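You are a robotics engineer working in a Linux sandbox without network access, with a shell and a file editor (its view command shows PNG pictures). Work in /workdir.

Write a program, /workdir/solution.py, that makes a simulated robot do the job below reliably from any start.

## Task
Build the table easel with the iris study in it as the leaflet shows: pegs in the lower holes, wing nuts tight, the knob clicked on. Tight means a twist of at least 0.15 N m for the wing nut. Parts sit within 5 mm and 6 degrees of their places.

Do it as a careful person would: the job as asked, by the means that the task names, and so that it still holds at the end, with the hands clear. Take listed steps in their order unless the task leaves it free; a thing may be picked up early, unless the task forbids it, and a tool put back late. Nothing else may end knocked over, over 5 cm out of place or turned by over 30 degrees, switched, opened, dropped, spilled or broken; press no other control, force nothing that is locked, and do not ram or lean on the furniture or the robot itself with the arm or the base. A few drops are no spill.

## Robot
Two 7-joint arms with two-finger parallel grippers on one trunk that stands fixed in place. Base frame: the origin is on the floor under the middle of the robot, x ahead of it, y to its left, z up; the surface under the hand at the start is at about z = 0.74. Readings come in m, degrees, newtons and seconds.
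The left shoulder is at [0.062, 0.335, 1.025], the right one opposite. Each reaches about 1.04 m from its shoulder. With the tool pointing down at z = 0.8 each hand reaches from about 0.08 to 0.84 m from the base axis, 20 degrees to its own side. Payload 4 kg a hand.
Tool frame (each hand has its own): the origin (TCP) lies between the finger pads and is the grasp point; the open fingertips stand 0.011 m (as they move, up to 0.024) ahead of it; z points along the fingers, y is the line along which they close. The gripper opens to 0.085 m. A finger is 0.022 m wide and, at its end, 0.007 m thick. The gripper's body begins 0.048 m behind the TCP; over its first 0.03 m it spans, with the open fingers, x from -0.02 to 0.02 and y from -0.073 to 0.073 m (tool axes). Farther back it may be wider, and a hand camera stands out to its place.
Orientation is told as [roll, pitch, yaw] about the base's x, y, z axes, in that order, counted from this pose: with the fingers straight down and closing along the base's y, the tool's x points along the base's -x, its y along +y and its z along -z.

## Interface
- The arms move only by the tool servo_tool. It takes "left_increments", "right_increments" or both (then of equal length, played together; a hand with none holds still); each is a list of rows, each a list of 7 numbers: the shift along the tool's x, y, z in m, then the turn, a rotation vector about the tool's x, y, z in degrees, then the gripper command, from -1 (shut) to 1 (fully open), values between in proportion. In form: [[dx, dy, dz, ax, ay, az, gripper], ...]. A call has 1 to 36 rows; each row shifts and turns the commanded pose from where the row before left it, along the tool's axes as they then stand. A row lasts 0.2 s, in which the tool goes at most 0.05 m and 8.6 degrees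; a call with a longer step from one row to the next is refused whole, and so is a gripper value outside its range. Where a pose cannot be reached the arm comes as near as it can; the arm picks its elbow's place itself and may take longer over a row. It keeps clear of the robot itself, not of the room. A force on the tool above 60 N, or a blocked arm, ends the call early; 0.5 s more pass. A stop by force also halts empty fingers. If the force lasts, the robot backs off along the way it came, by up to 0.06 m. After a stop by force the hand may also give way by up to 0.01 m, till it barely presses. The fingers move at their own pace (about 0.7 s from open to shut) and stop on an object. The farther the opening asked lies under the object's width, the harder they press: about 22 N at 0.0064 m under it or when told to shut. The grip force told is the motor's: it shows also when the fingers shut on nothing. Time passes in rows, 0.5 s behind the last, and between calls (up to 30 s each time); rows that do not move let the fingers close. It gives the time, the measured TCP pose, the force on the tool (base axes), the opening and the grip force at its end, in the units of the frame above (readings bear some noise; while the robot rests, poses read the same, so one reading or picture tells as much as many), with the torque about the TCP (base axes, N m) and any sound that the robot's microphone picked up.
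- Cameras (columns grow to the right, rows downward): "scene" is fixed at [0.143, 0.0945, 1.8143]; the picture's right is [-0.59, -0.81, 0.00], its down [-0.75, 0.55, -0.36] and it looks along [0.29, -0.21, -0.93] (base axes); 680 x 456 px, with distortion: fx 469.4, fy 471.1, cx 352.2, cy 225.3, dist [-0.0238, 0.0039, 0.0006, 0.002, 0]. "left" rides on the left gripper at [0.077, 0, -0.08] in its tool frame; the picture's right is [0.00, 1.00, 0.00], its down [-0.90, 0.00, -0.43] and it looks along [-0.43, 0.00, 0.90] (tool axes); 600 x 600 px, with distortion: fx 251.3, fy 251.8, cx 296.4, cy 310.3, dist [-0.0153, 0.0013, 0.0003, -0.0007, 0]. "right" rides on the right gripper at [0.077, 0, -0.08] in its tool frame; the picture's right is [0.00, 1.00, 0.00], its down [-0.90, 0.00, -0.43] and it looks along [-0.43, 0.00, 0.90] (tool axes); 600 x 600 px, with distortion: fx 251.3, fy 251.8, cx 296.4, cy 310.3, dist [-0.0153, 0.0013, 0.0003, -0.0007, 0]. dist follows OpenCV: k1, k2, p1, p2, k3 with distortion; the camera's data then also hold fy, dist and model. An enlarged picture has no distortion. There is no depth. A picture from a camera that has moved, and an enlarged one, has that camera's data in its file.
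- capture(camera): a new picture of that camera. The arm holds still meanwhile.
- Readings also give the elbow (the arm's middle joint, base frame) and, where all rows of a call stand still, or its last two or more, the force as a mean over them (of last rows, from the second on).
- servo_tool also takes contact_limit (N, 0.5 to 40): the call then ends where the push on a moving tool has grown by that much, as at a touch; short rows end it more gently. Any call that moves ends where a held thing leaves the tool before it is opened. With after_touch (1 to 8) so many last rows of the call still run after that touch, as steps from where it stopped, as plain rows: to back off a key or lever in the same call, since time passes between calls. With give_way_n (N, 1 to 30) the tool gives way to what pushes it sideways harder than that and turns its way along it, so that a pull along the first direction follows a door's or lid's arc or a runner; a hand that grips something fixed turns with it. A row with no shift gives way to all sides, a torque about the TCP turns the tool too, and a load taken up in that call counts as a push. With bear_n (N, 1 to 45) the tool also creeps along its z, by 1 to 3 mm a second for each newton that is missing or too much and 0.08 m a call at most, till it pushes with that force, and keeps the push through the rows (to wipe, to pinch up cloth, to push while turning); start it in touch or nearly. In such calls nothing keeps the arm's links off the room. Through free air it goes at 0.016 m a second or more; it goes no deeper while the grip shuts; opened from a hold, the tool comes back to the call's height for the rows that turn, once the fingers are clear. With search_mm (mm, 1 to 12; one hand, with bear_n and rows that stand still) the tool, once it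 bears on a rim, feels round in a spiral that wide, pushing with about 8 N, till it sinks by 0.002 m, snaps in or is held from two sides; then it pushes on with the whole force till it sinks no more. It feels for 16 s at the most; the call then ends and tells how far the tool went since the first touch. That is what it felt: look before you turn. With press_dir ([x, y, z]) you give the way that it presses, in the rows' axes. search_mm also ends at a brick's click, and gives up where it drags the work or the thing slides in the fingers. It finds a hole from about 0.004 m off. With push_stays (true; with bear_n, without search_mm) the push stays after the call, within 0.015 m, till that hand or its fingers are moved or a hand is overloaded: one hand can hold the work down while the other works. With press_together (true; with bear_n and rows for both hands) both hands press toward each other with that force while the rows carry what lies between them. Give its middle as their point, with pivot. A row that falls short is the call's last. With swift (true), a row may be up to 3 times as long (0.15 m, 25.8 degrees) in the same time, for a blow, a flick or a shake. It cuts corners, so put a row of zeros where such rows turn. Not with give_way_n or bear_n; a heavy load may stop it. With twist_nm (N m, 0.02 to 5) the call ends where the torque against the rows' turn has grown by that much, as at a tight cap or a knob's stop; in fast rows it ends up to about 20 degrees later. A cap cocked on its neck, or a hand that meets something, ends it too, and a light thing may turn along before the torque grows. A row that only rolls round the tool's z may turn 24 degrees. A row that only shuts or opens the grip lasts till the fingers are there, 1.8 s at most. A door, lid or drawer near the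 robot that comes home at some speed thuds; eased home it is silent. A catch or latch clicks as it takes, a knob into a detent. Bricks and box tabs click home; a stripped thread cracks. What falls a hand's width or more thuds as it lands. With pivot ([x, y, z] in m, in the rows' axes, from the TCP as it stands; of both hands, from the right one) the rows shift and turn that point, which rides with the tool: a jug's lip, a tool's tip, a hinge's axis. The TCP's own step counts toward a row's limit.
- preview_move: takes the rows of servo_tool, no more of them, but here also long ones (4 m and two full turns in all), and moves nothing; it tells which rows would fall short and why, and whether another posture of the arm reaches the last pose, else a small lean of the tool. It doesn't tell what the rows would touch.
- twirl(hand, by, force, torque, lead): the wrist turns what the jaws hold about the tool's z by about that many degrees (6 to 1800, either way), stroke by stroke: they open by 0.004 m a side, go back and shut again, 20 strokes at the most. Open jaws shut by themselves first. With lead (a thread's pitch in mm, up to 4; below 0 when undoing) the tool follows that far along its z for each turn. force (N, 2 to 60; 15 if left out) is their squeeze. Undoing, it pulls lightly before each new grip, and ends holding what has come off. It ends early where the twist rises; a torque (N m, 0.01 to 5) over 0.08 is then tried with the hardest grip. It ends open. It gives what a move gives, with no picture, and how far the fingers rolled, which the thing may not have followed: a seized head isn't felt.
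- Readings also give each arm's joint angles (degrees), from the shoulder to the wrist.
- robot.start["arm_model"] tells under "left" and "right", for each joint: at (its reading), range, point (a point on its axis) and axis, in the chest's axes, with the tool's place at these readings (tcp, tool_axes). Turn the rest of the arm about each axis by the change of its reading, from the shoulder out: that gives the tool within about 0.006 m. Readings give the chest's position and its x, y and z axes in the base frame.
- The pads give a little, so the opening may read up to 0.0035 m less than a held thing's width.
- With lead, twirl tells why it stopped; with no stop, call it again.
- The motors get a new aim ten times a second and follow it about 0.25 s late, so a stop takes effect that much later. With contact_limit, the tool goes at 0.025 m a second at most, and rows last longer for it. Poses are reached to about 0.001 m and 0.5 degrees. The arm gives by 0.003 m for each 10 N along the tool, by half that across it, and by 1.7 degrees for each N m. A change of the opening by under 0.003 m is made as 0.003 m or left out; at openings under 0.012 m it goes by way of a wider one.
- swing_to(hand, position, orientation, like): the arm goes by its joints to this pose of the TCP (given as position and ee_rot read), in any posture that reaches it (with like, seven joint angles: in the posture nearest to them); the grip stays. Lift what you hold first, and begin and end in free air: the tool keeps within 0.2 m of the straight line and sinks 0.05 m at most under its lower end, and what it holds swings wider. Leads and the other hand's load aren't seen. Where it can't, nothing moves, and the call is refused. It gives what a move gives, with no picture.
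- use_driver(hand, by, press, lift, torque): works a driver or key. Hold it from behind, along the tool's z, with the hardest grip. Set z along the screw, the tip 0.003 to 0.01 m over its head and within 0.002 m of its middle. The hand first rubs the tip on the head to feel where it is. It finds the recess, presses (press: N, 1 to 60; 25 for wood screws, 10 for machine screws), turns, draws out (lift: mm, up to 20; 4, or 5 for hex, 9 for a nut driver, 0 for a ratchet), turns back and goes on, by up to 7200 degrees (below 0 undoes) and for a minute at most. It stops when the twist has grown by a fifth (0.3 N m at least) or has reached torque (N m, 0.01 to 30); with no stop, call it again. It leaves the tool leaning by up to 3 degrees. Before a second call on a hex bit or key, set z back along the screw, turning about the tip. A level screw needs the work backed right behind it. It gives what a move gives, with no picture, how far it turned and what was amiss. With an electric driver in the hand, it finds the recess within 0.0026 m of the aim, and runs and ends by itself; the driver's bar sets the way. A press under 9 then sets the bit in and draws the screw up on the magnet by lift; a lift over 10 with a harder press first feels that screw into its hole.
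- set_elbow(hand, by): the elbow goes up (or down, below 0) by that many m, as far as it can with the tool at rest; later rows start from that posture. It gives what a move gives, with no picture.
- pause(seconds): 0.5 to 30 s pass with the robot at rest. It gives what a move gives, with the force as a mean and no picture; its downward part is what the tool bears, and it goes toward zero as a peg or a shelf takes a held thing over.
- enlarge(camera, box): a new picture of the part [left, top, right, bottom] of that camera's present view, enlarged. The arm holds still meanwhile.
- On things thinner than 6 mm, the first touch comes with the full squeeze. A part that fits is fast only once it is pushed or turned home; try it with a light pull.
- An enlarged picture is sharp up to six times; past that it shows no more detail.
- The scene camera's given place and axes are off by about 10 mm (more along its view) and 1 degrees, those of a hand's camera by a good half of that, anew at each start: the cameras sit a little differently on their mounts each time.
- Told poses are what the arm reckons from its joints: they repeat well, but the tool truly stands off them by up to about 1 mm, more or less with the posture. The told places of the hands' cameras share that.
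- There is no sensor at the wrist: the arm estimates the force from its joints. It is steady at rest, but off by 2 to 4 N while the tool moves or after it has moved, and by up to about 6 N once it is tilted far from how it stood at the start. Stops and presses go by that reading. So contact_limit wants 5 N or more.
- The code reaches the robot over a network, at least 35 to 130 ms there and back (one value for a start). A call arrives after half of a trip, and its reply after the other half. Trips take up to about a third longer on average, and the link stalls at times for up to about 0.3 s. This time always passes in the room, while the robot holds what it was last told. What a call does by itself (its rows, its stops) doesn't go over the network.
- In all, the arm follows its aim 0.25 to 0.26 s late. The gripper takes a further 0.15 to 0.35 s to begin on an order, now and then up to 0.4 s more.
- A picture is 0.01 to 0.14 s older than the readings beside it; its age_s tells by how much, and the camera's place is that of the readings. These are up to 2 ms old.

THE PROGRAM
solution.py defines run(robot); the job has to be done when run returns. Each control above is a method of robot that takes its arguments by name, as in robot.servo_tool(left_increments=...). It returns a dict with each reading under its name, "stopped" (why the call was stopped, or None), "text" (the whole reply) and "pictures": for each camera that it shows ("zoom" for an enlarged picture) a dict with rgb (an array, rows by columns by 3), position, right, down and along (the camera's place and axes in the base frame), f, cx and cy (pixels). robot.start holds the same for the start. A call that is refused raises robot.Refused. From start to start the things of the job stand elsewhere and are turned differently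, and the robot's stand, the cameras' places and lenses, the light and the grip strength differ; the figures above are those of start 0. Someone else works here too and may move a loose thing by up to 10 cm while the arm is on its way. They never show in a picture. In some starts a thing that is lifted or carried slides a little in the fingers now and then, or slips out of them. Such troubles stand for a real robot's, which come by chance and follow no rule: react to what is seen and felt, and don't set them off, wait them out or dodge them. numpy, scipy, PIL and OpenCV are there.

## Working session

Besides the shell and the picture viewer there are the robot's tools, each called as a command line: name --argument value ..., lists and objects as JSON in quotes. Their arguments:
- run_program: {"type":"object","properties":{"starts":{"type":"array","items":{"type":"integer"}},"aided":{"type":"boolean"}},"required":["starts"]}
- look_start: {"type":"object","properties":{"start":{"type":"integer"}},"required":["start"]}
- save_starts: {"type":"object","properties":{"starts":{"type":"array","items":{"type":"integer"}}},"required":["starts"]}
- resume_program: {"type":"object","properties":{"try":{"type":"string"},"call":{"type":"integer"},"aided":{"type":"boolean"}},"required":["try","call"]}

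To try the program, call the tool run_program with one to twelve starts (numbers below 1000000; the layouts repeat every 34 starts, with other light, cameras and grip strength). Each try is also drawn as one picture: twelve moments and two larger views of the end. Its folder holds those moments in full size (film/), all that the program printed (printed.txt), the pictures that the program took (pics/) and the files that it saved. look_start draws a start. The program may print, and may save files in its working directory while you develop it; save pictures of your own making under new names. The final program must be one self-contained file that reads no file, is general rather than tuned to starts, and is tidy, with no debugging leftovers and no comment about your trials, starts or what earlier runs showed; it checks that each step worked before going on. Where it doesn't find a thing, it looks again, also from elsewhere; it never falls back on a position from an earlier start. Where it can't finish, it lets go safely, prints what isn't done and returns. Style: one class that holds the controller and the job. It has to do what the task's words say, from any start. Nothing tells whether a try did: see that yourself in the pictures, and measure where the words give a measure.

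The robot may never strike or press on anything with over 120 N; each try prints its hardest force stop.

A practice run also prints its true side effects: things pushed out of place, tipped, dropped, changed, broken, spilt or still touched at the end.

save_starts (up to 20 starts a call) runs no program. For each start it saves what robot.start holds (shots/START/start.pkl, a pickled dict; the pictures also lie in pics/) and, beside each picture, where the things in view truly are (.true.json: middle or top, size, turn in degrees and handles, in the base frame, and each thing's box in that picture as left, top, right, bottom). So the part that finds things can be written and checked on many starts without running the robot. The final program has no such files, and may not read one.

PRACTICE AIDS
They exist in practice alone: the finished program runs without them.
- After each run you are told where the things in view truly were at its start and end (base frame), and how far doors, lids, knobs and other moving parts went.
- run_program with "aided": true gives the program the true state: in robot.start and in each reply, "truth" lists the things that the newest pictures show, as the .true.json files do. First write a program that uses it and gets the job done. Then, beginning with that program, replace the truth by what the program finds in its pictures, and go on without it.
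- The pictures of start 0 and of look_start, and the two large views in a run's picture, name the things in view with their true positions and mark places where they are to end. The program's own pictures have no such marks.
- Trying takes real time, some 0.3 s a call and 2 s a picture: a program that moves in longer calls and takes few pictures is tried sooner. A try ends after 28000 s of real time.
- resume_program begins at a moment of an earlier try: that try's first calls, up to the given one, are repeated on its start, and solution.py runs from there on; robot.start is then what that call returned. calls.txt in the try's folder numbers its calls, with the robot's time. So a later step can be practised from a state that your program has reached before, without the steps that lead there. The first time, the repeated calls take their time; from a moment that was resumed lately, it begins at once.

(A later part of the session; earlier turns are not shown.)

```bash
cd /workdir && ls src dev && wc -l src/* && cat build.sh && cat src/m_class* src/n_move*
```

```text
dev:
aid.py
base.py
census.py
crop.py
dbg1.py
dbg2.py
exp1.py
exp2.py
lab.py
load.py
log.py
meas.pkl
measure.py
measure2.py
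mont.py
oracle.py
picmap.py
plotlay.py
shapes_p.py
show.sh
smoke.py
stats.py
sub.py
t1.py
t2.py
t_arm.py
truth.py

src:
a_geom.py
b_arm.py
c_vision.py
d_parts.py
e_find.py
m_class.py
n_move.py
o_plan.py
p_look.py
q_calib.py
r_survey.py
s_handle.py
t_job.py
   199 src/a_geom.py
   203 src/b_arm.py
   184 src/c_vision.py
   200 src/d_parts.py
   199 src/e_find.py
    95 src/m_class.py
   186 src/n_move.py
   394 src/o_plan.py
    95 src/p_look.py
   101 src/q_calib.py
   235 src/r_survey.py
   459 src/s_handle.py
   120 src/t_job.py
  2670 total
#!/bin/bash
# usage: build.sh [dev files...]
cd /workdir; cat src/[a-z]_*.py "$@" > solution.py; python3 -c "import ast;ast.parse(open('/workdir/solution.py').read())"; wc -l solution.py


# ---------------------------------------------------------------- the job

class Trouble(Exception):
    """A step went amiss and has to be thought out anew."""


def first_of(things):
    return next(filter(None, things), None)


WIDE_OPEN = 0.085
LIFT = 0.07
FLOOR_ROOM = 0.0007
GRAZE = 0.0025
TOUCH = 6.0
PATIENCE = 45
HANDY = np.array([0.47, -0.05])
CAMERA = frame(Rotation.from_matrix([[0, -0.902, -0.431], [1, 0, 0], [0, -0.431, 0.902]]).as_matrix(), (0.077, 0, -0.08))
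EASEL_ROOM = np.array([block(214, 54, (0, 28)), block(180, (-88, 78), (0, 52))])
RACK = block(72, 52, (-6, 13))
RACK_FLOOR = 0.006
CHEST = block((-150, 155), 920, (780, 905))
POLE = block(80, 80, (905, 1900))

# A foot that catches above this height is off along the sole; one that catches below it, across the sole.
NOTCH_CATCH = 0.0142

# The pads turn a wing nut as paddles, one on each wing; their squeeze times 0.055 m is the twist.
PADDLE_OPENING = 0.017
CLEAR_OF_WINGS = 0.044
PADDLE_HEIGHT = 0.2045
TIGHT_SQUEEZE = 4.8
TIGHT_HEIGHT = 0.202
KNOB_TOP = 0.273

# The way of a fingertip that pushes a peg home, in mm from the peg's end; it rises, to lift the peg's head.
PEG_PUSH = ((0, -55, 10), (0, -13, -2.5), (0, 2, 1))


class EaselBuilder:
    """Drives the robot and builds the easel.

    parts lists the parts in the order of the leaflet; the first so many that are done stand in
    the easel, whose frame is the site. A part that has to be looked for has no pose.
    """

    def __init__(self, robot):
        self.robot, self.reply = robot, robot.start
        chest = np.array(robot.start['chest position'])
        self.hands = [Record(name=name, arm=make_arm(robot.start['arm_model'][name], chest), opening=WIDE_OPEN,
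                             load=None, hold=None, width=0.0, origin=None, escape=[], mount=np.eye(4), doubt=1.0,
                             pictures=0) for name in ('left', 'right')]
        for hand in self.hands:
            hand.aim = self.tool(hand)
            hand.lens = make_view(robot.start['pictures'][hand.name], hand.name)
            hand.camera = inverse(hand.aim) @ hand.lens.told
        self.scene = make_view(robot.start['pictures']['scene'], 'scene')
        self.scene_mount = np.eye(4)
        self.height = 0.74
        self.middle = on_plane(self.scene, self.scene.centre, self.height)
        head = block(140, 140, 140) + self.scene.told[:3, 3, None]
        self.fixtures = {'robot': placed(np.array([CHEST, POLE, head]), np.eye(4))[0]}
        self.table = self.site = self.reserved = self.cover = None
        self.parts = [Record(name=step.name, sort=KINDS[step.name], pose=None, last=self.middle, shunned=[],
                             hemmed=(None, False), room=np.zeros((0, 5, 3)), layings=0, shoves=0, fast=step.name not in ('nut', 'knob')) for step in LEAFLET]
        self.done, self.mirages = 0, []
        self.clicked = self.unsure = False
        self.random = np.random.default_rng(1)

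    def built(self):
        return self.parts[:self.done]

    def loose(self):
        return [part for part in self.parts[self.done:] if part.pose is not None]

    def missing(self):
        return [part for part in self.parts if part.pose is None]

    def number(self, part):
        return next(i for i, each in enumerate(self.parts) if each is part)

    @staticmethod
    def centre(part):
        return apply(part.pose, part.sort.form.middle)

    def lose(self, part):
        if part.pose is not None:
            part.last, part.pose, part.layings = self.centre(part), None, 0

    def disbelieve(self, part):
        """Takes a part for lost; whatever looks like it in the same place counts for less from now on."""
        self.mirages.append((part.name, self.centre(part)))
        self.lose(part)

    # ------------------------------------------------------------ moving the arms

    def call(self, control, **arguments):
        try:
            reply = getattr(self.robot, control)(**arguments)
        except self.robot.Refused as refusal:
            raise Trouble(f'{control} was refused: {refusal}')
        if 'left_position' in reply:
            self.reply = reply
        self.clicked |= bool(re.search('heard:.*(snap|click)', reply['text']))
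        return reply

    def reading(self, hand, name):
        return np.array(self.reply[f'{hand.name}_{name}'], float)

    def tool(self, hand):
        return pose_from_reading(self.reading(hand, 'position'), self.reading(hand, 'ee_rot'))

    def joints(self, hand):
        return self.reading(hand, 'joint angles')

    def other(self, hand):
        return self.hands[hand is self.hands[0]]

    def follow(self, hand, poses, **options):
        """Leads the tool through the poses, a row for each; tells why it stopped early, if it did."""
        rows, way = [], [hand.aim]
        for pose in poses:
            for station in straight(way[-1], pose, 0.049, 8.5):
                change = inverse(way[-1]) @ station
                step, spin = change[:3, 3].round(4), np.degrees(rotation_vector(change[:3, :3])).round(2)
                rows.append([*step.tolist(), *spin.tolist(), 2 * hand.opening / WIDE_OPEN - 1])
                way.append(way[-1] @ nudge([*step, *np.radians(spin)]))
        stopped = None
        for first in range(0, len(rows), 36):
            reply = self.call('servo_tool', **{f'{hand.name}_increments': rows[first:first + 36]}, **options)
            stopped = reply['stopped']
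            if not stopped and 'out of reach' in reply['text'] and apart(self.tool(hand), way[first:first + 37][-1])[0] > 0.01:
                stopped = 'its way is out of reach'
            if stopped:
                break
        tool, hand.aim = self.tool(hand), way[-1]
        if stopped:
            fine = [between(a, b, share) for a, b in zip(way, way[1:]) for share in np.linspace(0, 1, 21)]
            hand.aim = min(fine, key=lambda pose: np.abs(pose - tool).sum())
        distance, angle = apart(hand.aim, tool)
        length = sum(np.linalg.norm(row[:3]) + np.linalg.norm(row[3:6]) * MM for row in rows)
        hand.doubt += 0.01 + (length / 0.15) ** 2 + bool(stopped)
        if (distance > 0.003 or angle > 2) and np.linalg.norm(self.reading(hand, 'force')) < 5:
            hand.aim, hand.doubt = tool, 1.0
        elif not options and not stopped and length > 0.0025 and distance < 0.003:
            hand.doubt /= 1 + hand.doubt
            hand.aim = between(hand.aim, tool, hand.doubt)
        self.feel_load(hand)
        return stopped

    def feel_load(self, hand):
        """Makes sure that the fingers still hold what they took."""
        opening = self.reading(hand, 'opening')
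        if hand.load is not None and opening < hand.width - 0.004:
            part = hand.load
            part.pose = self.tool(hand) @ hand.hold
            if opening > 0.001:
                opening = self.call('pause', seconds=1.0)[f'{hand.name}_opening']
            if opening > 0.001:
                hand.width = float(opening)
                raise Trouble(f'the {part.name} has tipped in the fingers')
            hand.load = None
            self.lose(part)
            raise Trouble(f'the {part.name} slipped out of the fingers')

    def go(self, hand, pose, pace=0.04, **options):
        return self.follow(hand, straight(hand.aim, pose, pace), **options)

    def push(self, hand, pose):
        """Moves gently toward a pose till something is firmly in the way; tells how far short the tool stays."""
        left = np.inf
        for _ in range(5):
            stopped = self.go(hand, pose, 0.005, contact_limit=TOUCH)
            before, left = left, apart(self.tool(hand), pose)[0]
            if not stopped or left < 0.0025 or before - left < 0.001:
                break
        return left

    def twist(self, hand, rows, **options):
        """Rolls the tool about its z and works the jaws; each row is an angle and an opening. Tells how far it got."""
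        increments = [[0, 0, 0, 0, 0, float(angle), 2 * opening / WIDE_OPEN - 1] for angle, opening in rows]
        stopped = self.call('servo_tool', **{f'{hand.name}_increments': increments}, **options)['stopped']
        angle = sum(angle for angle, _ in rows)
        if stopped:
            angle = (heading((inverse(hand.aim) @ self.tool(hand))[:3, 0]) + 90) % 360 - 90
        hand.aim, hand.opening = self.tool(hand) if stopped else hand.aim @ turn('z', angle), rows[-1][1]
        return angle, stopped

    def set_jaws(self, hand, opening):
        hand.opening = float(np.clip(opening, 0, WIDE_OPEN))
        self.follow(hand, [hand.aim])

    def swing(self, hand, pose, joints, splits=2):
        """Goes by the joints; a way that the robot finds too wide is split in halves."""
        try:
            self.call('swing_to', hand=hand.name, position=pose[:3, 3].tolist(), orientation=angles_of(pose),
                      like=joints.tolist())
        except Trouble:
            if not splits:
                raise
            middle = (self.joints(hand) + joints) / 2
            self.swing(hand, forward(hand.arm, middle)[0], middle, splits - 1)
            self.swing(hand, pose, joints, splits - 1)
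        hand.aim, hand.doubt = self.tool(hand), 3.0
        self.feel_load(hand)

    def arm_boxes(self, hand, joints=None):
        joints = self.joints(hand) if joints is None else joints
        return np.concatenate([placed(hand_boxes(hand.opening), forward(hand.arm, joints)[0])[0],
                               link_boxes(hand.arm, joints)[0]])

    def is_free(self, hand, stations, fixed, room=0.02):
        """Whether the arm and its load keep clear on the way from posture to posture."""
        path = np.concatenate([np.linspace(a, b, 2 * len(by_joints(hand.arm, a, b)) + 1)
                               for a, b in zip(stations, stations[1:])])
        tools = forward(hand.arm, path)[0]
        links = link_boxes(hand.arm, path)
        movers = placed(hand_boxes(hand.opening if hand.load is None else hand.width), tools)
        gap = clearance(links[:, 1:], fixed, 0.03)
        if hand.load is not None:
            load = placed(hand.load.sort.form.hull, tools @ hand.hold)
            gap = np.minimum(gap, [clearance(a[None], b, 0.03)[0] for a, b in zip(load, links)])
            movers = np.concatenate([movers, load], 1)
        gap = np.min([gap, clearance(movers, fixed, 0.03), lowest(movers) - self.height], 0)
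        gone = np.cumsum(np.append(0, np.abs(np.diff(movers[:, :, 3], axis=0)).max((1, 2))))
        ends = np.minimum(gap[[0, -1]], room / 2) - 0.002
        needed = np.minimum(room, np.minimum(ends[0] + 4 * room * gone, ends[1] + 4 * room * (gone[-1] - gone)))
        return bool((gap >= needed).all())

    def raised(self, hand, joints, by):
        """A posture near this one with the tool higher, and drawn in where the arm is too short."""
        start = forward(hand.arm, joints)[0]
        end = moved(start, by * UP)
        wrist = end[:3, 3] - end[:3, 2] * hand.arm.lengths[2] - hand.arm.shoulder
        spare = np.sqrt(max(0.71 ** 2 - wrist[2] ** 2, 0)) - np.hypot(*wrist[:2])
        path = track(hand.arm, joints, straight(start, moved(end, min(spare, 0) * unit(wrist * (1, 1, 0)))))
        return joints if path is None else path[-1]

    def detours(self, hand, start, end):
        """Postures to go by, the shortest ways first."""
        yield []
        rises = (0, 0.06, 0.13, 0.21, 0.3)
        before, after = ([self.raised(hand, joints, by) if by else joints for by in rises] for joints in (start, end))
        for i, k in sorted(itertools.product(range(5), repeat=2), key=sum)[1:]:
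            yield [before[i]] * (i > 0) + [after[k]] * (k > 0)
        for _ in range(120):
            a, b = before[self.random.integers(5)], after[self.random.integers(5)]
            middle = a + (b - a) * self.random.uniform(0, 1, 7) + self.random.normal(0, 20, 7)
            middle[1] -= self.random.uniform(0, 25)
            yield [a, np.clip(middle, hand.arm.range[:, 0] + 12, hand.arm.range[:, 1] - 12), b]

    def travel(self, hand, pose, joints):
        """Takes the tool through free air to a pose, in about this posture."""
        fixed = np.concatenate([self.obstacles(hand.load), self.arm_boxes(self.other(hand))])
        start = self.joints(hand)
        ways = (vias for room in (0.02, 0.008) for vias in self.detours(hand, start, joints)
                if self.is_free(hand, [start, *vias, joints], fixed, room))
        vias = next(ways, None)
        if vias is None:
            raise Trouble(f'the {hand.name} arm finds no free way')
        queue, now = [], start
        for number, (a, b) in enumerate(zip([start, *vias], [*vias, joints])):
            tools = list(forward(hand.arm, by_joints(hand.arm, a, b))[0])
            tools[-1] = pose if number == len(vias) else tools[-1]
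            path = track(hand.arm, now, tools)
            if path is not None and np.abs(path[-1] - b).max() < 35:
                queue, now = queue + tools + tools[-1:], path[-1]
            else:
                self.run_through(hand, queue)
                self.swing(hand, tools[-1], b)
                queue, now = [], self.joints(hand)
        self.run_through(hand, queue)
        if apart(self.tool(hand), pose)[0] > 0.004 or np.abs(self.joints(hand) - joints).max() > 50:
            self.swing(hand, pose, joints)

    def run_through(self, hand, poses):
        stopped = self.follow(hand, poses) if poses else None
        if stopped:
            raise Trouble(f'the {hand.name} arm was stopped: {stopped}')
```

```bash
cd /workdir && cat src/t_job* && cat dev/log.py dev/aid.py
```

```text
    # ------------------------------------------------------------ the job

    def advance(self):
        """Does the next thing that brings the easel on."""
        part = next((part for part in self.built()[::-1] if not part.fast), None)
        if part:
            self.unsure = True
            {'nut': self.tighten, 'knob': self.click_on, 'peg': self.push_home}[part.name](part)
            self.unsure = False
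            return
        name = LEAFLET[self.done].name
        if any(part.last is not None for part in self.missing()) or all(part.name != name for part in self.loose()):
            self.search()
        if all(part.name != name for part in self.loose()):
            raise Trouble(f'the {name} is not to be found')
        if self.site is None:
            self.choose_site()
            return
        move = self.plan()
        if move.tool is None:
            self.shove(move)
            return
        self.pick(move)
        if move.step and self.done:
            self.clicked, self.unsure = False, True
            self.seat(move)
            self.unsure = False
        else:
            self.lay(move.hand, move.goal, move.tool, move.place, move.lean)
            if move.step:
                self.enter(move.part)
                self.site = move.part.pose
        move.part.shunned = []

    def back_off(self):
        """Draws the hands out of where they are, and lays what they hold back where it came from."""
        for hand in self.hands:
            way, hand.escape = hand.escape, []
            if way and hand.load is None and self.reading(hand, 'gripper_force') > 1:
                self.set_jaws(hand, self.reading(hand, 'opening') + FINGER_ROOM)
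            if not all(self.push(hand, pose) < 0.012 for pose in way) and hand.load is not None:
                part = hand.load
                self.let_go(hand, -LIFT * hand.aim[:3, 2])
                self.lose(part)
            if hand.load is not None:
                self.lay(hand, hand.origin.pose, inverse(hand.origin.pose) @ hand.origin.tool, hand.origin.joints)

    def set_down(self, hand):
        """Lowers what a hand still holds till it touches, and lets go of it there."""
        if hand.load is not None:
            self.push(hand, moved(hand.aim, (self.height - hand.aim[2, 3]) * UP))
            self.let_go(hand, LIFT * UP)

    def relocate(self, views):
        """Finds the easel in the views, wherever near its site it has been shoved; tells how well it shows."""
        spots = plane_grid(self.site[:3, 3], 0.12, 0.003).reshape(-1, 3)
        yaws, starts = heading(self.site[:3, 0]) + np.arange(-36, 37, 1.5), []
        for view, (part, step) in itertools.product(views, zip(self.built()[:3], LEAFLET)):
            stuff = foreground(view, part.sort.tone, (), self.height)
            places = best_places(view, stuff, outline_of(part.sort, step.seat), spots, yaws, 2)
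            starts += [inverse(self.site) @ place for place, _ in places]
        self.level()
        return self.refit(views, self.built(), self.site, (4, 4, 1, 0, 0, 3), starts, 0.006).share

    def review(self):
        """Looks at the easel from two sides, to tell whether its last part has left it or the next has fallen in."""
        height = max(self.centre(part)[2] for part in self.built())
        views = self.look_around(self.hands, np.array([*self.site[:2, 3], (height + self.height) / 2]), 0.3, [(20, 40)] * 2)
        self.unsure = False
        if not views:
            return
        if self.relocate(views) < 0.5 and self.done == 1:
            self.lose(self.parts[0])
            self.site, self.done = None, 0
        elif self.done > 1 and not self.is_seated(views):
            self.lose(self.built()[-1])
            self.done -= 1
        elif self.done < len(LEAFLET):
            step = LEAFLET[self.done]
            for part in [part for part in self.missing() if part.name == step.name][:1]:
                part.pose = self.target(step) @ step.seat
                starts = [turn('z', angle) for angle in range(15, 180, 15) if part.name == 'nut']
                result = self.refit(views, [part], part.pose, PLAY[part.name], starts, 0.003)
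                if result.count > 20 and result.share > 0.65:
                    part.last = None
                    self.enter(part)
                else:
                    part.pose = None

    def is_finished(self):
        return self.done == len(LEAFLET) and all(part.fast for part in self.parts)

    def build(self):
        """Builds the easel; after a trouble it backs off, looks again and goes on, as long as its patience lasts."""
        spent, tasks = [0] * (len(LEAFLET) + 1), [self.survey]
        while (tasks or not self.is_finished()) and max(spent) < PATIENCE:
            task = tasks.pop(0) if tasks else self.advance
            spent[self.done] += 1
            try:
                task()
            except Exception as trouble:
                print(f'With {self.done} parts in place: {trouble}.')
                tasks = [self.back_off] + [self.survey] * ('unseen' in self.fixtures) + [self.review] * self.unsure

    def finish(self):
        """Lets go of everything, clears the hands away and tells what is not done."""
        for hand, task in itertools.product(self.hands, (lambda _: self.back_off(), self.set_down, self.park)):
            try:
                task(hand)
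            except Exception as trouble:
                print(f'While clearing away: {trouble}.')
        undone = [part.name for number, part in enumerate(self.parts) if number >= self.done or not part.fast]
        print('Not done: ' + ', '.join(undone) + '.' if undone else 'The easel is built.')


def run(robot):
    builder = EaselBuilder(robot)
    builder.build()
    builder.finish()

import traceback,sys
np.set_printoptions(suppress=True,linewidth=220)
_fit=fit
LAST=[None]; T0=time.time()
def fit(arrange,spread,reaches,others,start=None):
    r=_fit(arrange,spread,reaches,others,start); r.sights=[(v,cam,f,T,others(k,v)) for k,v,cam,f,T in arrange(r.numbers)]; LAST[0]=r; return r
_Base=EaselBuilder
WALL=4000
STOP_AT=99
class Quit(BaseException): pass
class EaselBuilder(_Base):
    calls=0; truth=(); resumed=False; quit=False
    def __init__(s,robot):
        if 'arm_model' in robot.start and len(robot.start.get('pictures',{}))==3 and robot.start['time']<.1: super().__init__(robot)
        else:
            load_state(s,open('/workdir/dev/resume.txt').read().strip()); s.robot=robot; s.resumed=True
            if 'left_position' in robot.start: s.reply=robot.start
    def survey(s):
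        if s.resumed: s.resumed=False; return
        try: s.tb(super().survey)
        finally:
            s.log('survey done; missing',[p.name for p in s.missing()],'mounts',*[np.r_[h.mount[:3,3]*1e3,np.degrees(rotation_vector(h.mount[:3,:3]))] for h in s.hands])
    def log(s,*a):
        print(f"[{s.reply['time']:.0f} #{s.calls}]",*[np.round(x,2) if isinstance(x,(np.ndarray,float)) else x for x in a])
    def call(s,control,**a):
        if time.time()-T0>WALL and not s.quit:
            s.quit=True; s.log('WALL LIMIT'); raise Quit()
        s.calls+=1; r=super().call(control,**a)
        if 'truth' in r: s.truth=r['truth']; s.watch()
        extra=[l for l in r['text'].split('\n') if not l.startswith(('left_','right_','chest','time','left joints','right joints'))]
        if control not in('enlarge','capture') and (r['stopped'] or 'heard' in r['text'] or 'short' in r['text']):
            h=s.hands['right_increments' in a or a.get('hand')=='right']
            s.log('    call',control,[f.name for f in traceback.extract_stack()[-6:-1] if f.name not in('call','follow','go')][-3:],'F',s.reading(h,'force'),str(r['stopped'])[:70],re.findall('heard:[^\n]*',r['text']),[l[:200] for l in extra if 'short' in l])
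        return r
    def watch(s):
        if s.site is None or s.done<6: return
        s.pegs=getattr(s,'pegs',{})
        for k in s.truth:
            if k['name'] in('ledge peg','picture ledge'):
                c=apply(inverse(s.site),k['centre'])*1e3; key=k['name'],k['name']=='ledge peg' and c[0]>0
                v=np.r_[c,(k['yaw']-heading(s.site[:3,0])+90)%180-90,k['tilt']]
                if 55<c[2]<90 and abs(c[1])<30 and (key not in s.pegs or abs(v[2]-s.pegs[key][2])>.9 or abs(v[3:]-s.pegs[key][3:]).max()>2.5):
                    s.pegs[key]=v; s.log('    TRUE',k['name'],v.round(1))
    def draw(s,r,tag):
        views={id(v):v for v,*_ in r.sights}
        for i,v in enumerate(views.values()):
            old=v.pose; v.pose=next(c for vv,c,*_ in r.sights if vv is v)
            cv2.imwrite(f'f{s.calls:04d}_{tag}{i or ""}.jpg',draw_fit(v,[(f,T,o) for vv,_,f,T,o in r.sights if vv is v],label=f'{tag} t={s.reply["time"]:.0f} n={r.count} {r.share:.2f}'),[cv2.IMWRITE_JPEG_QUALITY,88]); v.pose=old
    def terr(s,p):
        c=s.centre(p); T=[(np.array(k['centre'])-c) for k in s.truth if TRUE_NAMES.get(k['name'])==p.name]
        return min(T,key=np.linalg.norm)*1e3 if T else ''
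    def advance(s):
        dump_state(s,f'state{s.calls}.pkl'); t=time.process_time()
        if s.done>=STOP_AT: raise Quit()
        try: super().advance()
        except Trouble: raise
        except Exception: s.bug()
    def choose_site(s):
        t=time.process_time(); super().choose_site(); s.log('site',s.site[:2,3],heading(s.site[:3,0]),'done',s.done,'cpu',time.process_time()-t)
    def plan(s):
        t=time.process_time(); m=super().plan()
        if m.tool is None: s.log('PLAN shove',m.part.name,m.hand.name,float(m.cost),tdesc(m.way[1]),tdesc(m.way[2])); return m
        s.log('PLAN',s.done,m.part.name,m.hand.name,'seat' if m.step else 'stage',float(m.cost),'w',round(m.width*1e3),tdesc(m.part.pose@m.tool),'|',tdesc(m.goal@m.tool),'cpu',time.process_time()-t); return m
    def rated(s,name,pose,views,sag=0.,without=None):
        g=super().rated(name,pose,views,sag,without); who=sys._getframe(1).f_code.co_name
        if sys._getframe(3).f_code.co_name=='look_over' or sys._getframe(2).f_code.co_name=='look_over' and who!='verify':
            g.fit=LAST[0]; g.was=pose; s.gs.append(g)
        elif who=='verify':
            s.vs.append(f"{name} {g.mark:.2f}" if g.sighted else f"({name} {g.share:.2f})")
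        return g
    def likeliest(s,p,views,sag=0.):
        s.gs=[]; g=super().likeliest(p,views,sag)
        if s.gs: s.log('  look',p.name,'mark',g.mark,g.sighted,'share',float(g.share),'scores',[round(x.score) for x in s.gs],'up',g.pose[2,:3],'moved',(g.pose-g.was)[:2,3]*1e3,apart(g.pose,g.was)[1],'true',s.terr(g)); s.draw(g.fit,'look_'+p.name)
        return g
    def verify(s,view,parts,least):
        s.vs=[]; super().verify(view,parts,least)
        if parts: s.log('  verify',view.camera,', '.join(s.vs))
    def detect(s,view,views,least,any_way=False,sag=0.):
        before=s.missing(); t=time.process_time(); super().detect(view,views,least,any_way,sag)
        new=[p for p in before if p.pose is not None]
        if before and (new or any_way): s.log('  detect',view.camera,least,[(p.name,np.round(s.centre(p),3).tolist()) for p in new],'cpu',time.process_time()-t)
    def lose(s,p):
        if sys._getframe(1).f_code.co_name!='survey': s.log('  LOSE',p.name,sys._getframe(1).f_code.co_name)
        super().lose(p)
    def calibrate(s,views,rough):
        r=super().calibrate(views,rough); s.log('calibrate',r.count,float(r.share)); return r
    def check_hold(s,h,*a):
        old=h.hold; v=super().check_hold(h,*a); d=old@inverse(h.hold); d=h.hold@inverse(old)
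        s.log('  hold',bool(v),s.rr.count,float(s.rr.share),'slid',(apply(h.hold,h.load.sort.form.middle)-apply(old,h.load.sort.form.middle))*1e3,np.degrees(rotation_vector(d[:3,:3])),'true',s.terr(h.load)); s.draw(s.rr,'hold_'+h.load.name); return v
    def refit(s,views,parts,*a):
        s.rr=super().refit(views,parts,*a)
        if sys._getframe(1).f_code.co_name not in('check_hold','see_from_above'): s.log('  easel',s.rr.count,float(s.rr.share),s.rr.numbers*1e3); s.draw(s.rr,'easel')
        return s.rr
    def measure(s,m,*a):
        r=super().measure(m,*a); off=inverse(s.target(m.step)@m.step.seat@m.turn)@m.part.pose; R=(m.step.seat@m.turn)[:3,:3]
        s.log('  meas',sys._getframe(1).f_code.co_name,'off',R@off[:3,3]*1e3,R@np.degrees(rotation_vector(off[:3,:3])),'part',np.array(r.seen[id(m.part)]),'mates',*[np.array(r.seen[id(s.parts[n])]) for n,_ in m.step.mates],'F',s.reading(m.hand,'force')); s.draw(r,'meas_'+m.part.name); return r
    def peek(s,m):
        s.log('  insight',np.linalg.eigvalsh(s.insight(m,m.hand.aim)).ravel()); super().peek(m)
    def push(s,h,pose):
        left=super().push(h,pose)
        if left>.0015: s.log('  push',sys._getframe(1).f_code.co_name,'left',left*1e3,'F',s.reading(h,'force'))
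        return left
    def is_seated(s,views):
        ok=super().is_seated(views); p=s.built()[-1]; st=LEAFLET[s.done-1]; d=inverse(s.site@st.seat)@p.pose
        s.log('  seated',ok,p.name,np.array(LAST[0].seen[id(p)]),st.seat[:3,:3]@d[:3,3]*1e3,np.degrees(rotation_vector(d[:3,:3])),'true',s.terr(p)); s.draw(LAST[0],'seated_'+p.name); return ok
    def see_from_above(s,h,p):
        try: z=super().see_from_above(h,p); s.log('  above',p.name,np.array(LAST[0].seen[id(p)]),z*1e3,LAST[0].numbers[:4]*1e3,'true',s.terr(p)); return z
        finally: s.draw(LAST[0],'above_'+p.name)
    def twist(s,h,rows,**o):
        st=super().twist(h,rows,**o)
        s.log('    twist',round(st[0]),'q7',float(s.joints(h)[6]),'sq',float(s.reading(h,'gripper_force')),'open',float(s.reading(h,'opening'))*1e3,'T',s.reading(h,'wrist_torque')); return st
    def follow(s,h,poses,**o):
        st=super().follow(h,poses,**o); d,a=apart(s.tool(h),poses[-1])
        if not st and (d>.003 or a>2): s.log('    OFF',[f.name for f in traceback.extract_stack()[-5:-1]],d*1e3,a,'F',s.reading(h,'force'),s.joints(h),s.reply['text'].split('\n')[0][:200])
        return st
    def swing(s,h,pose,joints,splits=2):
        s.log('    swing',splits,h.name,np.round(s.joints(h)),'->',np.round(joints),'load' if h.load else ''); super().swing(h,pose,joints,splits)
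    def tb(s,f,*a):
        try: return f(*a)
        except Trouble: raise
        except Exception: s.bug()
    def review(s): s.log('REVIEW'); s.tb(super().review)
    def back_off(s): s.tb(super().back_off)
    def finish(s):
        dump_state(s,f'state{s.calls}.pkl'); super().finish(); s.log('END cpu',time.process_time(),'wall',time.time()-T0,'MB',__import__('resource').getrusage(0).ru_maxrss//1024)
    def build(s):
        try: super().build()
        except Quit: pass
    def peg_pusher(s,peg):
        t=time.process_time(); st=super().peg_pusher(peg)
        s.log('PUSHER',None if st is None else (st.hand.name,st.opening,round(float(st.cost),1),tdesc(s.site@st.way[2])),'cpu',time.process_time()-t); s.pegs={}; return st
    def push_home(s,peg):
        a=s.site
        try: super().push_home(peg)
        finally: s.log('  pushed; easel moved',apply(inverse(a)@s.site,LEAFLET[s.number(peg)].seat[:3,3])*1e3-LEAFLET[s.number(peg)].seat[:3,3]*1e3,apart(a,s.site)[1]); s.pegs={}; s.watch()
    def drive(s,m,offset):
        sides,out=s.across(m.step); s.log('  drive',m.part.name,'offset',sides@offset*1e3,'is',sides@s.off_seat(m)*1e3,'aim-tool',sides@(m.hand.aim-s.tool(m.hand))[:3,3]*1e3,'true',s.truth_off(m))
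        c=super().drive(m,offset)
        if c is not None: s.log('  caught',sides@c*1e3,float(out@c*1e3))
        return c
    def truth_off(s,m):
        """true lateral offset of the held part from its mate, if both are listed"""
        def near(p):
            T=[np.array(k['centre']) for k in s.truth if TRUE_NAMES.get(k['name'])==p.name]
            return (min(T,key=lambda c:np.linalg.norm(c-s.centre(p)))-s.centre(p)) if T else None
        a,b=near(m.part),near(s.parts[m.step.mates[0][0]])
        return '' if a is None or b is None else s.across(m.step)[0]@(a-b)*1e3
    bugs=0
    def bug(s):
        traceback.print_exc(file=sys.stdout); s.bugs+=1
        if s.bugs>=2 and not s.quit: s.quit=True; raise Quit()
        raise

# ---- dev aids
import json,pickle,time,os
TRUE_NAMES={'weighted easel sole':'sole','easel foot':'foot','easel upright':'upright','ledge peg':'peg','picture ledge':'ledge','top rail':'rail','easel mast':'mast','iris study':'study','picture clamp':'clamp','brush trough':'trough','wing nut':'nut','mast knob':'knob'}
def true_things(s):
    t={}
    for c in ('scene','left','right'):
        for k in json.load(open(f'/workdir/shots/{s}/pics/000_{c}.true.json'))['things']:
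            t[(k['name'],tuple(k['centre']))]=k
    return list(t.values())
def true_pose(k):
    n=TRUE_NAMES[k['name']]; R=turn('z',k['yaw'])
    if k['tilt']>45: R=R@(turn('y',-90) if n=='mast' else turn('x',-90 if n=='upright' else 90))
    T=R.copy(); T[:3,3]=np.array(k['centre'])-R[:3,:3]@KINDS[n].form.middle
    T[2,3]+=.74+.006*(n=='study')-apply(T,corners(KINDS[n].form.bounds))[:,2].min()
    return n,T
def true_parts(s):
    return [Record(name=n,sort=KINDS[n],pose=T,step=None) for n,T in map(true_pose,true_things(s))]
class FakeRobot:
    class Refused(Exception): pass
    def __init__(s,n): s.start=pickle.load(open(f'/workdir/shots/{n}/start.pkl','rb'))
def tdesc(T):
    return f"({T[0,3]:.3f},{T[1,3]:.3f},{T[2,3]:.3f}) tilt {np.degrees(np.arccos(np.clip(-T[2,2],-1,1))):.0f} dir {heading(T[:3,2]):.0f} camup {T[2,0]:.1f}"
def draw_fit(view,items,result=None,label=''):
    im=view.image[:,:,::-1].copy()
    for form,T,oth in items:
        s=edge_samples(view,form,T,oth,gap=5)
        if not len(s.uv): continue
        off,st=edge_matches(view,s,2); ok=((np.abs(off)<1.5)&(st>0)).any(1)
        for u,k in zip(s.uv,ok): cv2.circle(im,tuple(np.round(u*16).astype(int)),14,(0,255,0) if k else (255,0,255),-1,cv2.LINE_AA,4)
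    cv2.putText(im,label,(4,im.shape[0]-6),0,.5,(0,255,255),1)
    return im
class _P(pickle.Pickler):
    def persistent_id(s,o):
        if type(o) is Record:
            for k,v in KINDS.items():
                if o is v: return ('kind',k)
                if o is v.form: return ('form',k)
            for i,v in enumerate(LEAFLET):
                if o is v: return ('step',i)
        if o is s.owner: return ('self',0)
class _U(pickle.Unpickler):
    def persistent_load(s,p): return {'kind':lambda k:KINDS[k],'form':lambda k:KINDS[k].form,'step':lambda i:LEAFLET[i],'self':lambda _:s.owner}[p[0]](p[1])
def dump_state(owner,f,extra=None):
    d={k:v for k,v in vars(owner).items() if k not in('robot','reply')}; d['reply']={k:v for k,v in owner.reply.items() if k not in('pictures','truth')}
    for v in [d.get('scene')]+[h.lens for h in d['hands']]:
        if hasattr(v,'slopes'): del v.slopes
    with open(f,'wb') as o: p=_P(o); p.owner=owner; p.dump((d,extra))
def load_state(owner,f):
    with open(f,'rb') as o: u=_U(o); u.owner=owner; d,extra=u.load()
    vars(owner).update(d); return extra
```

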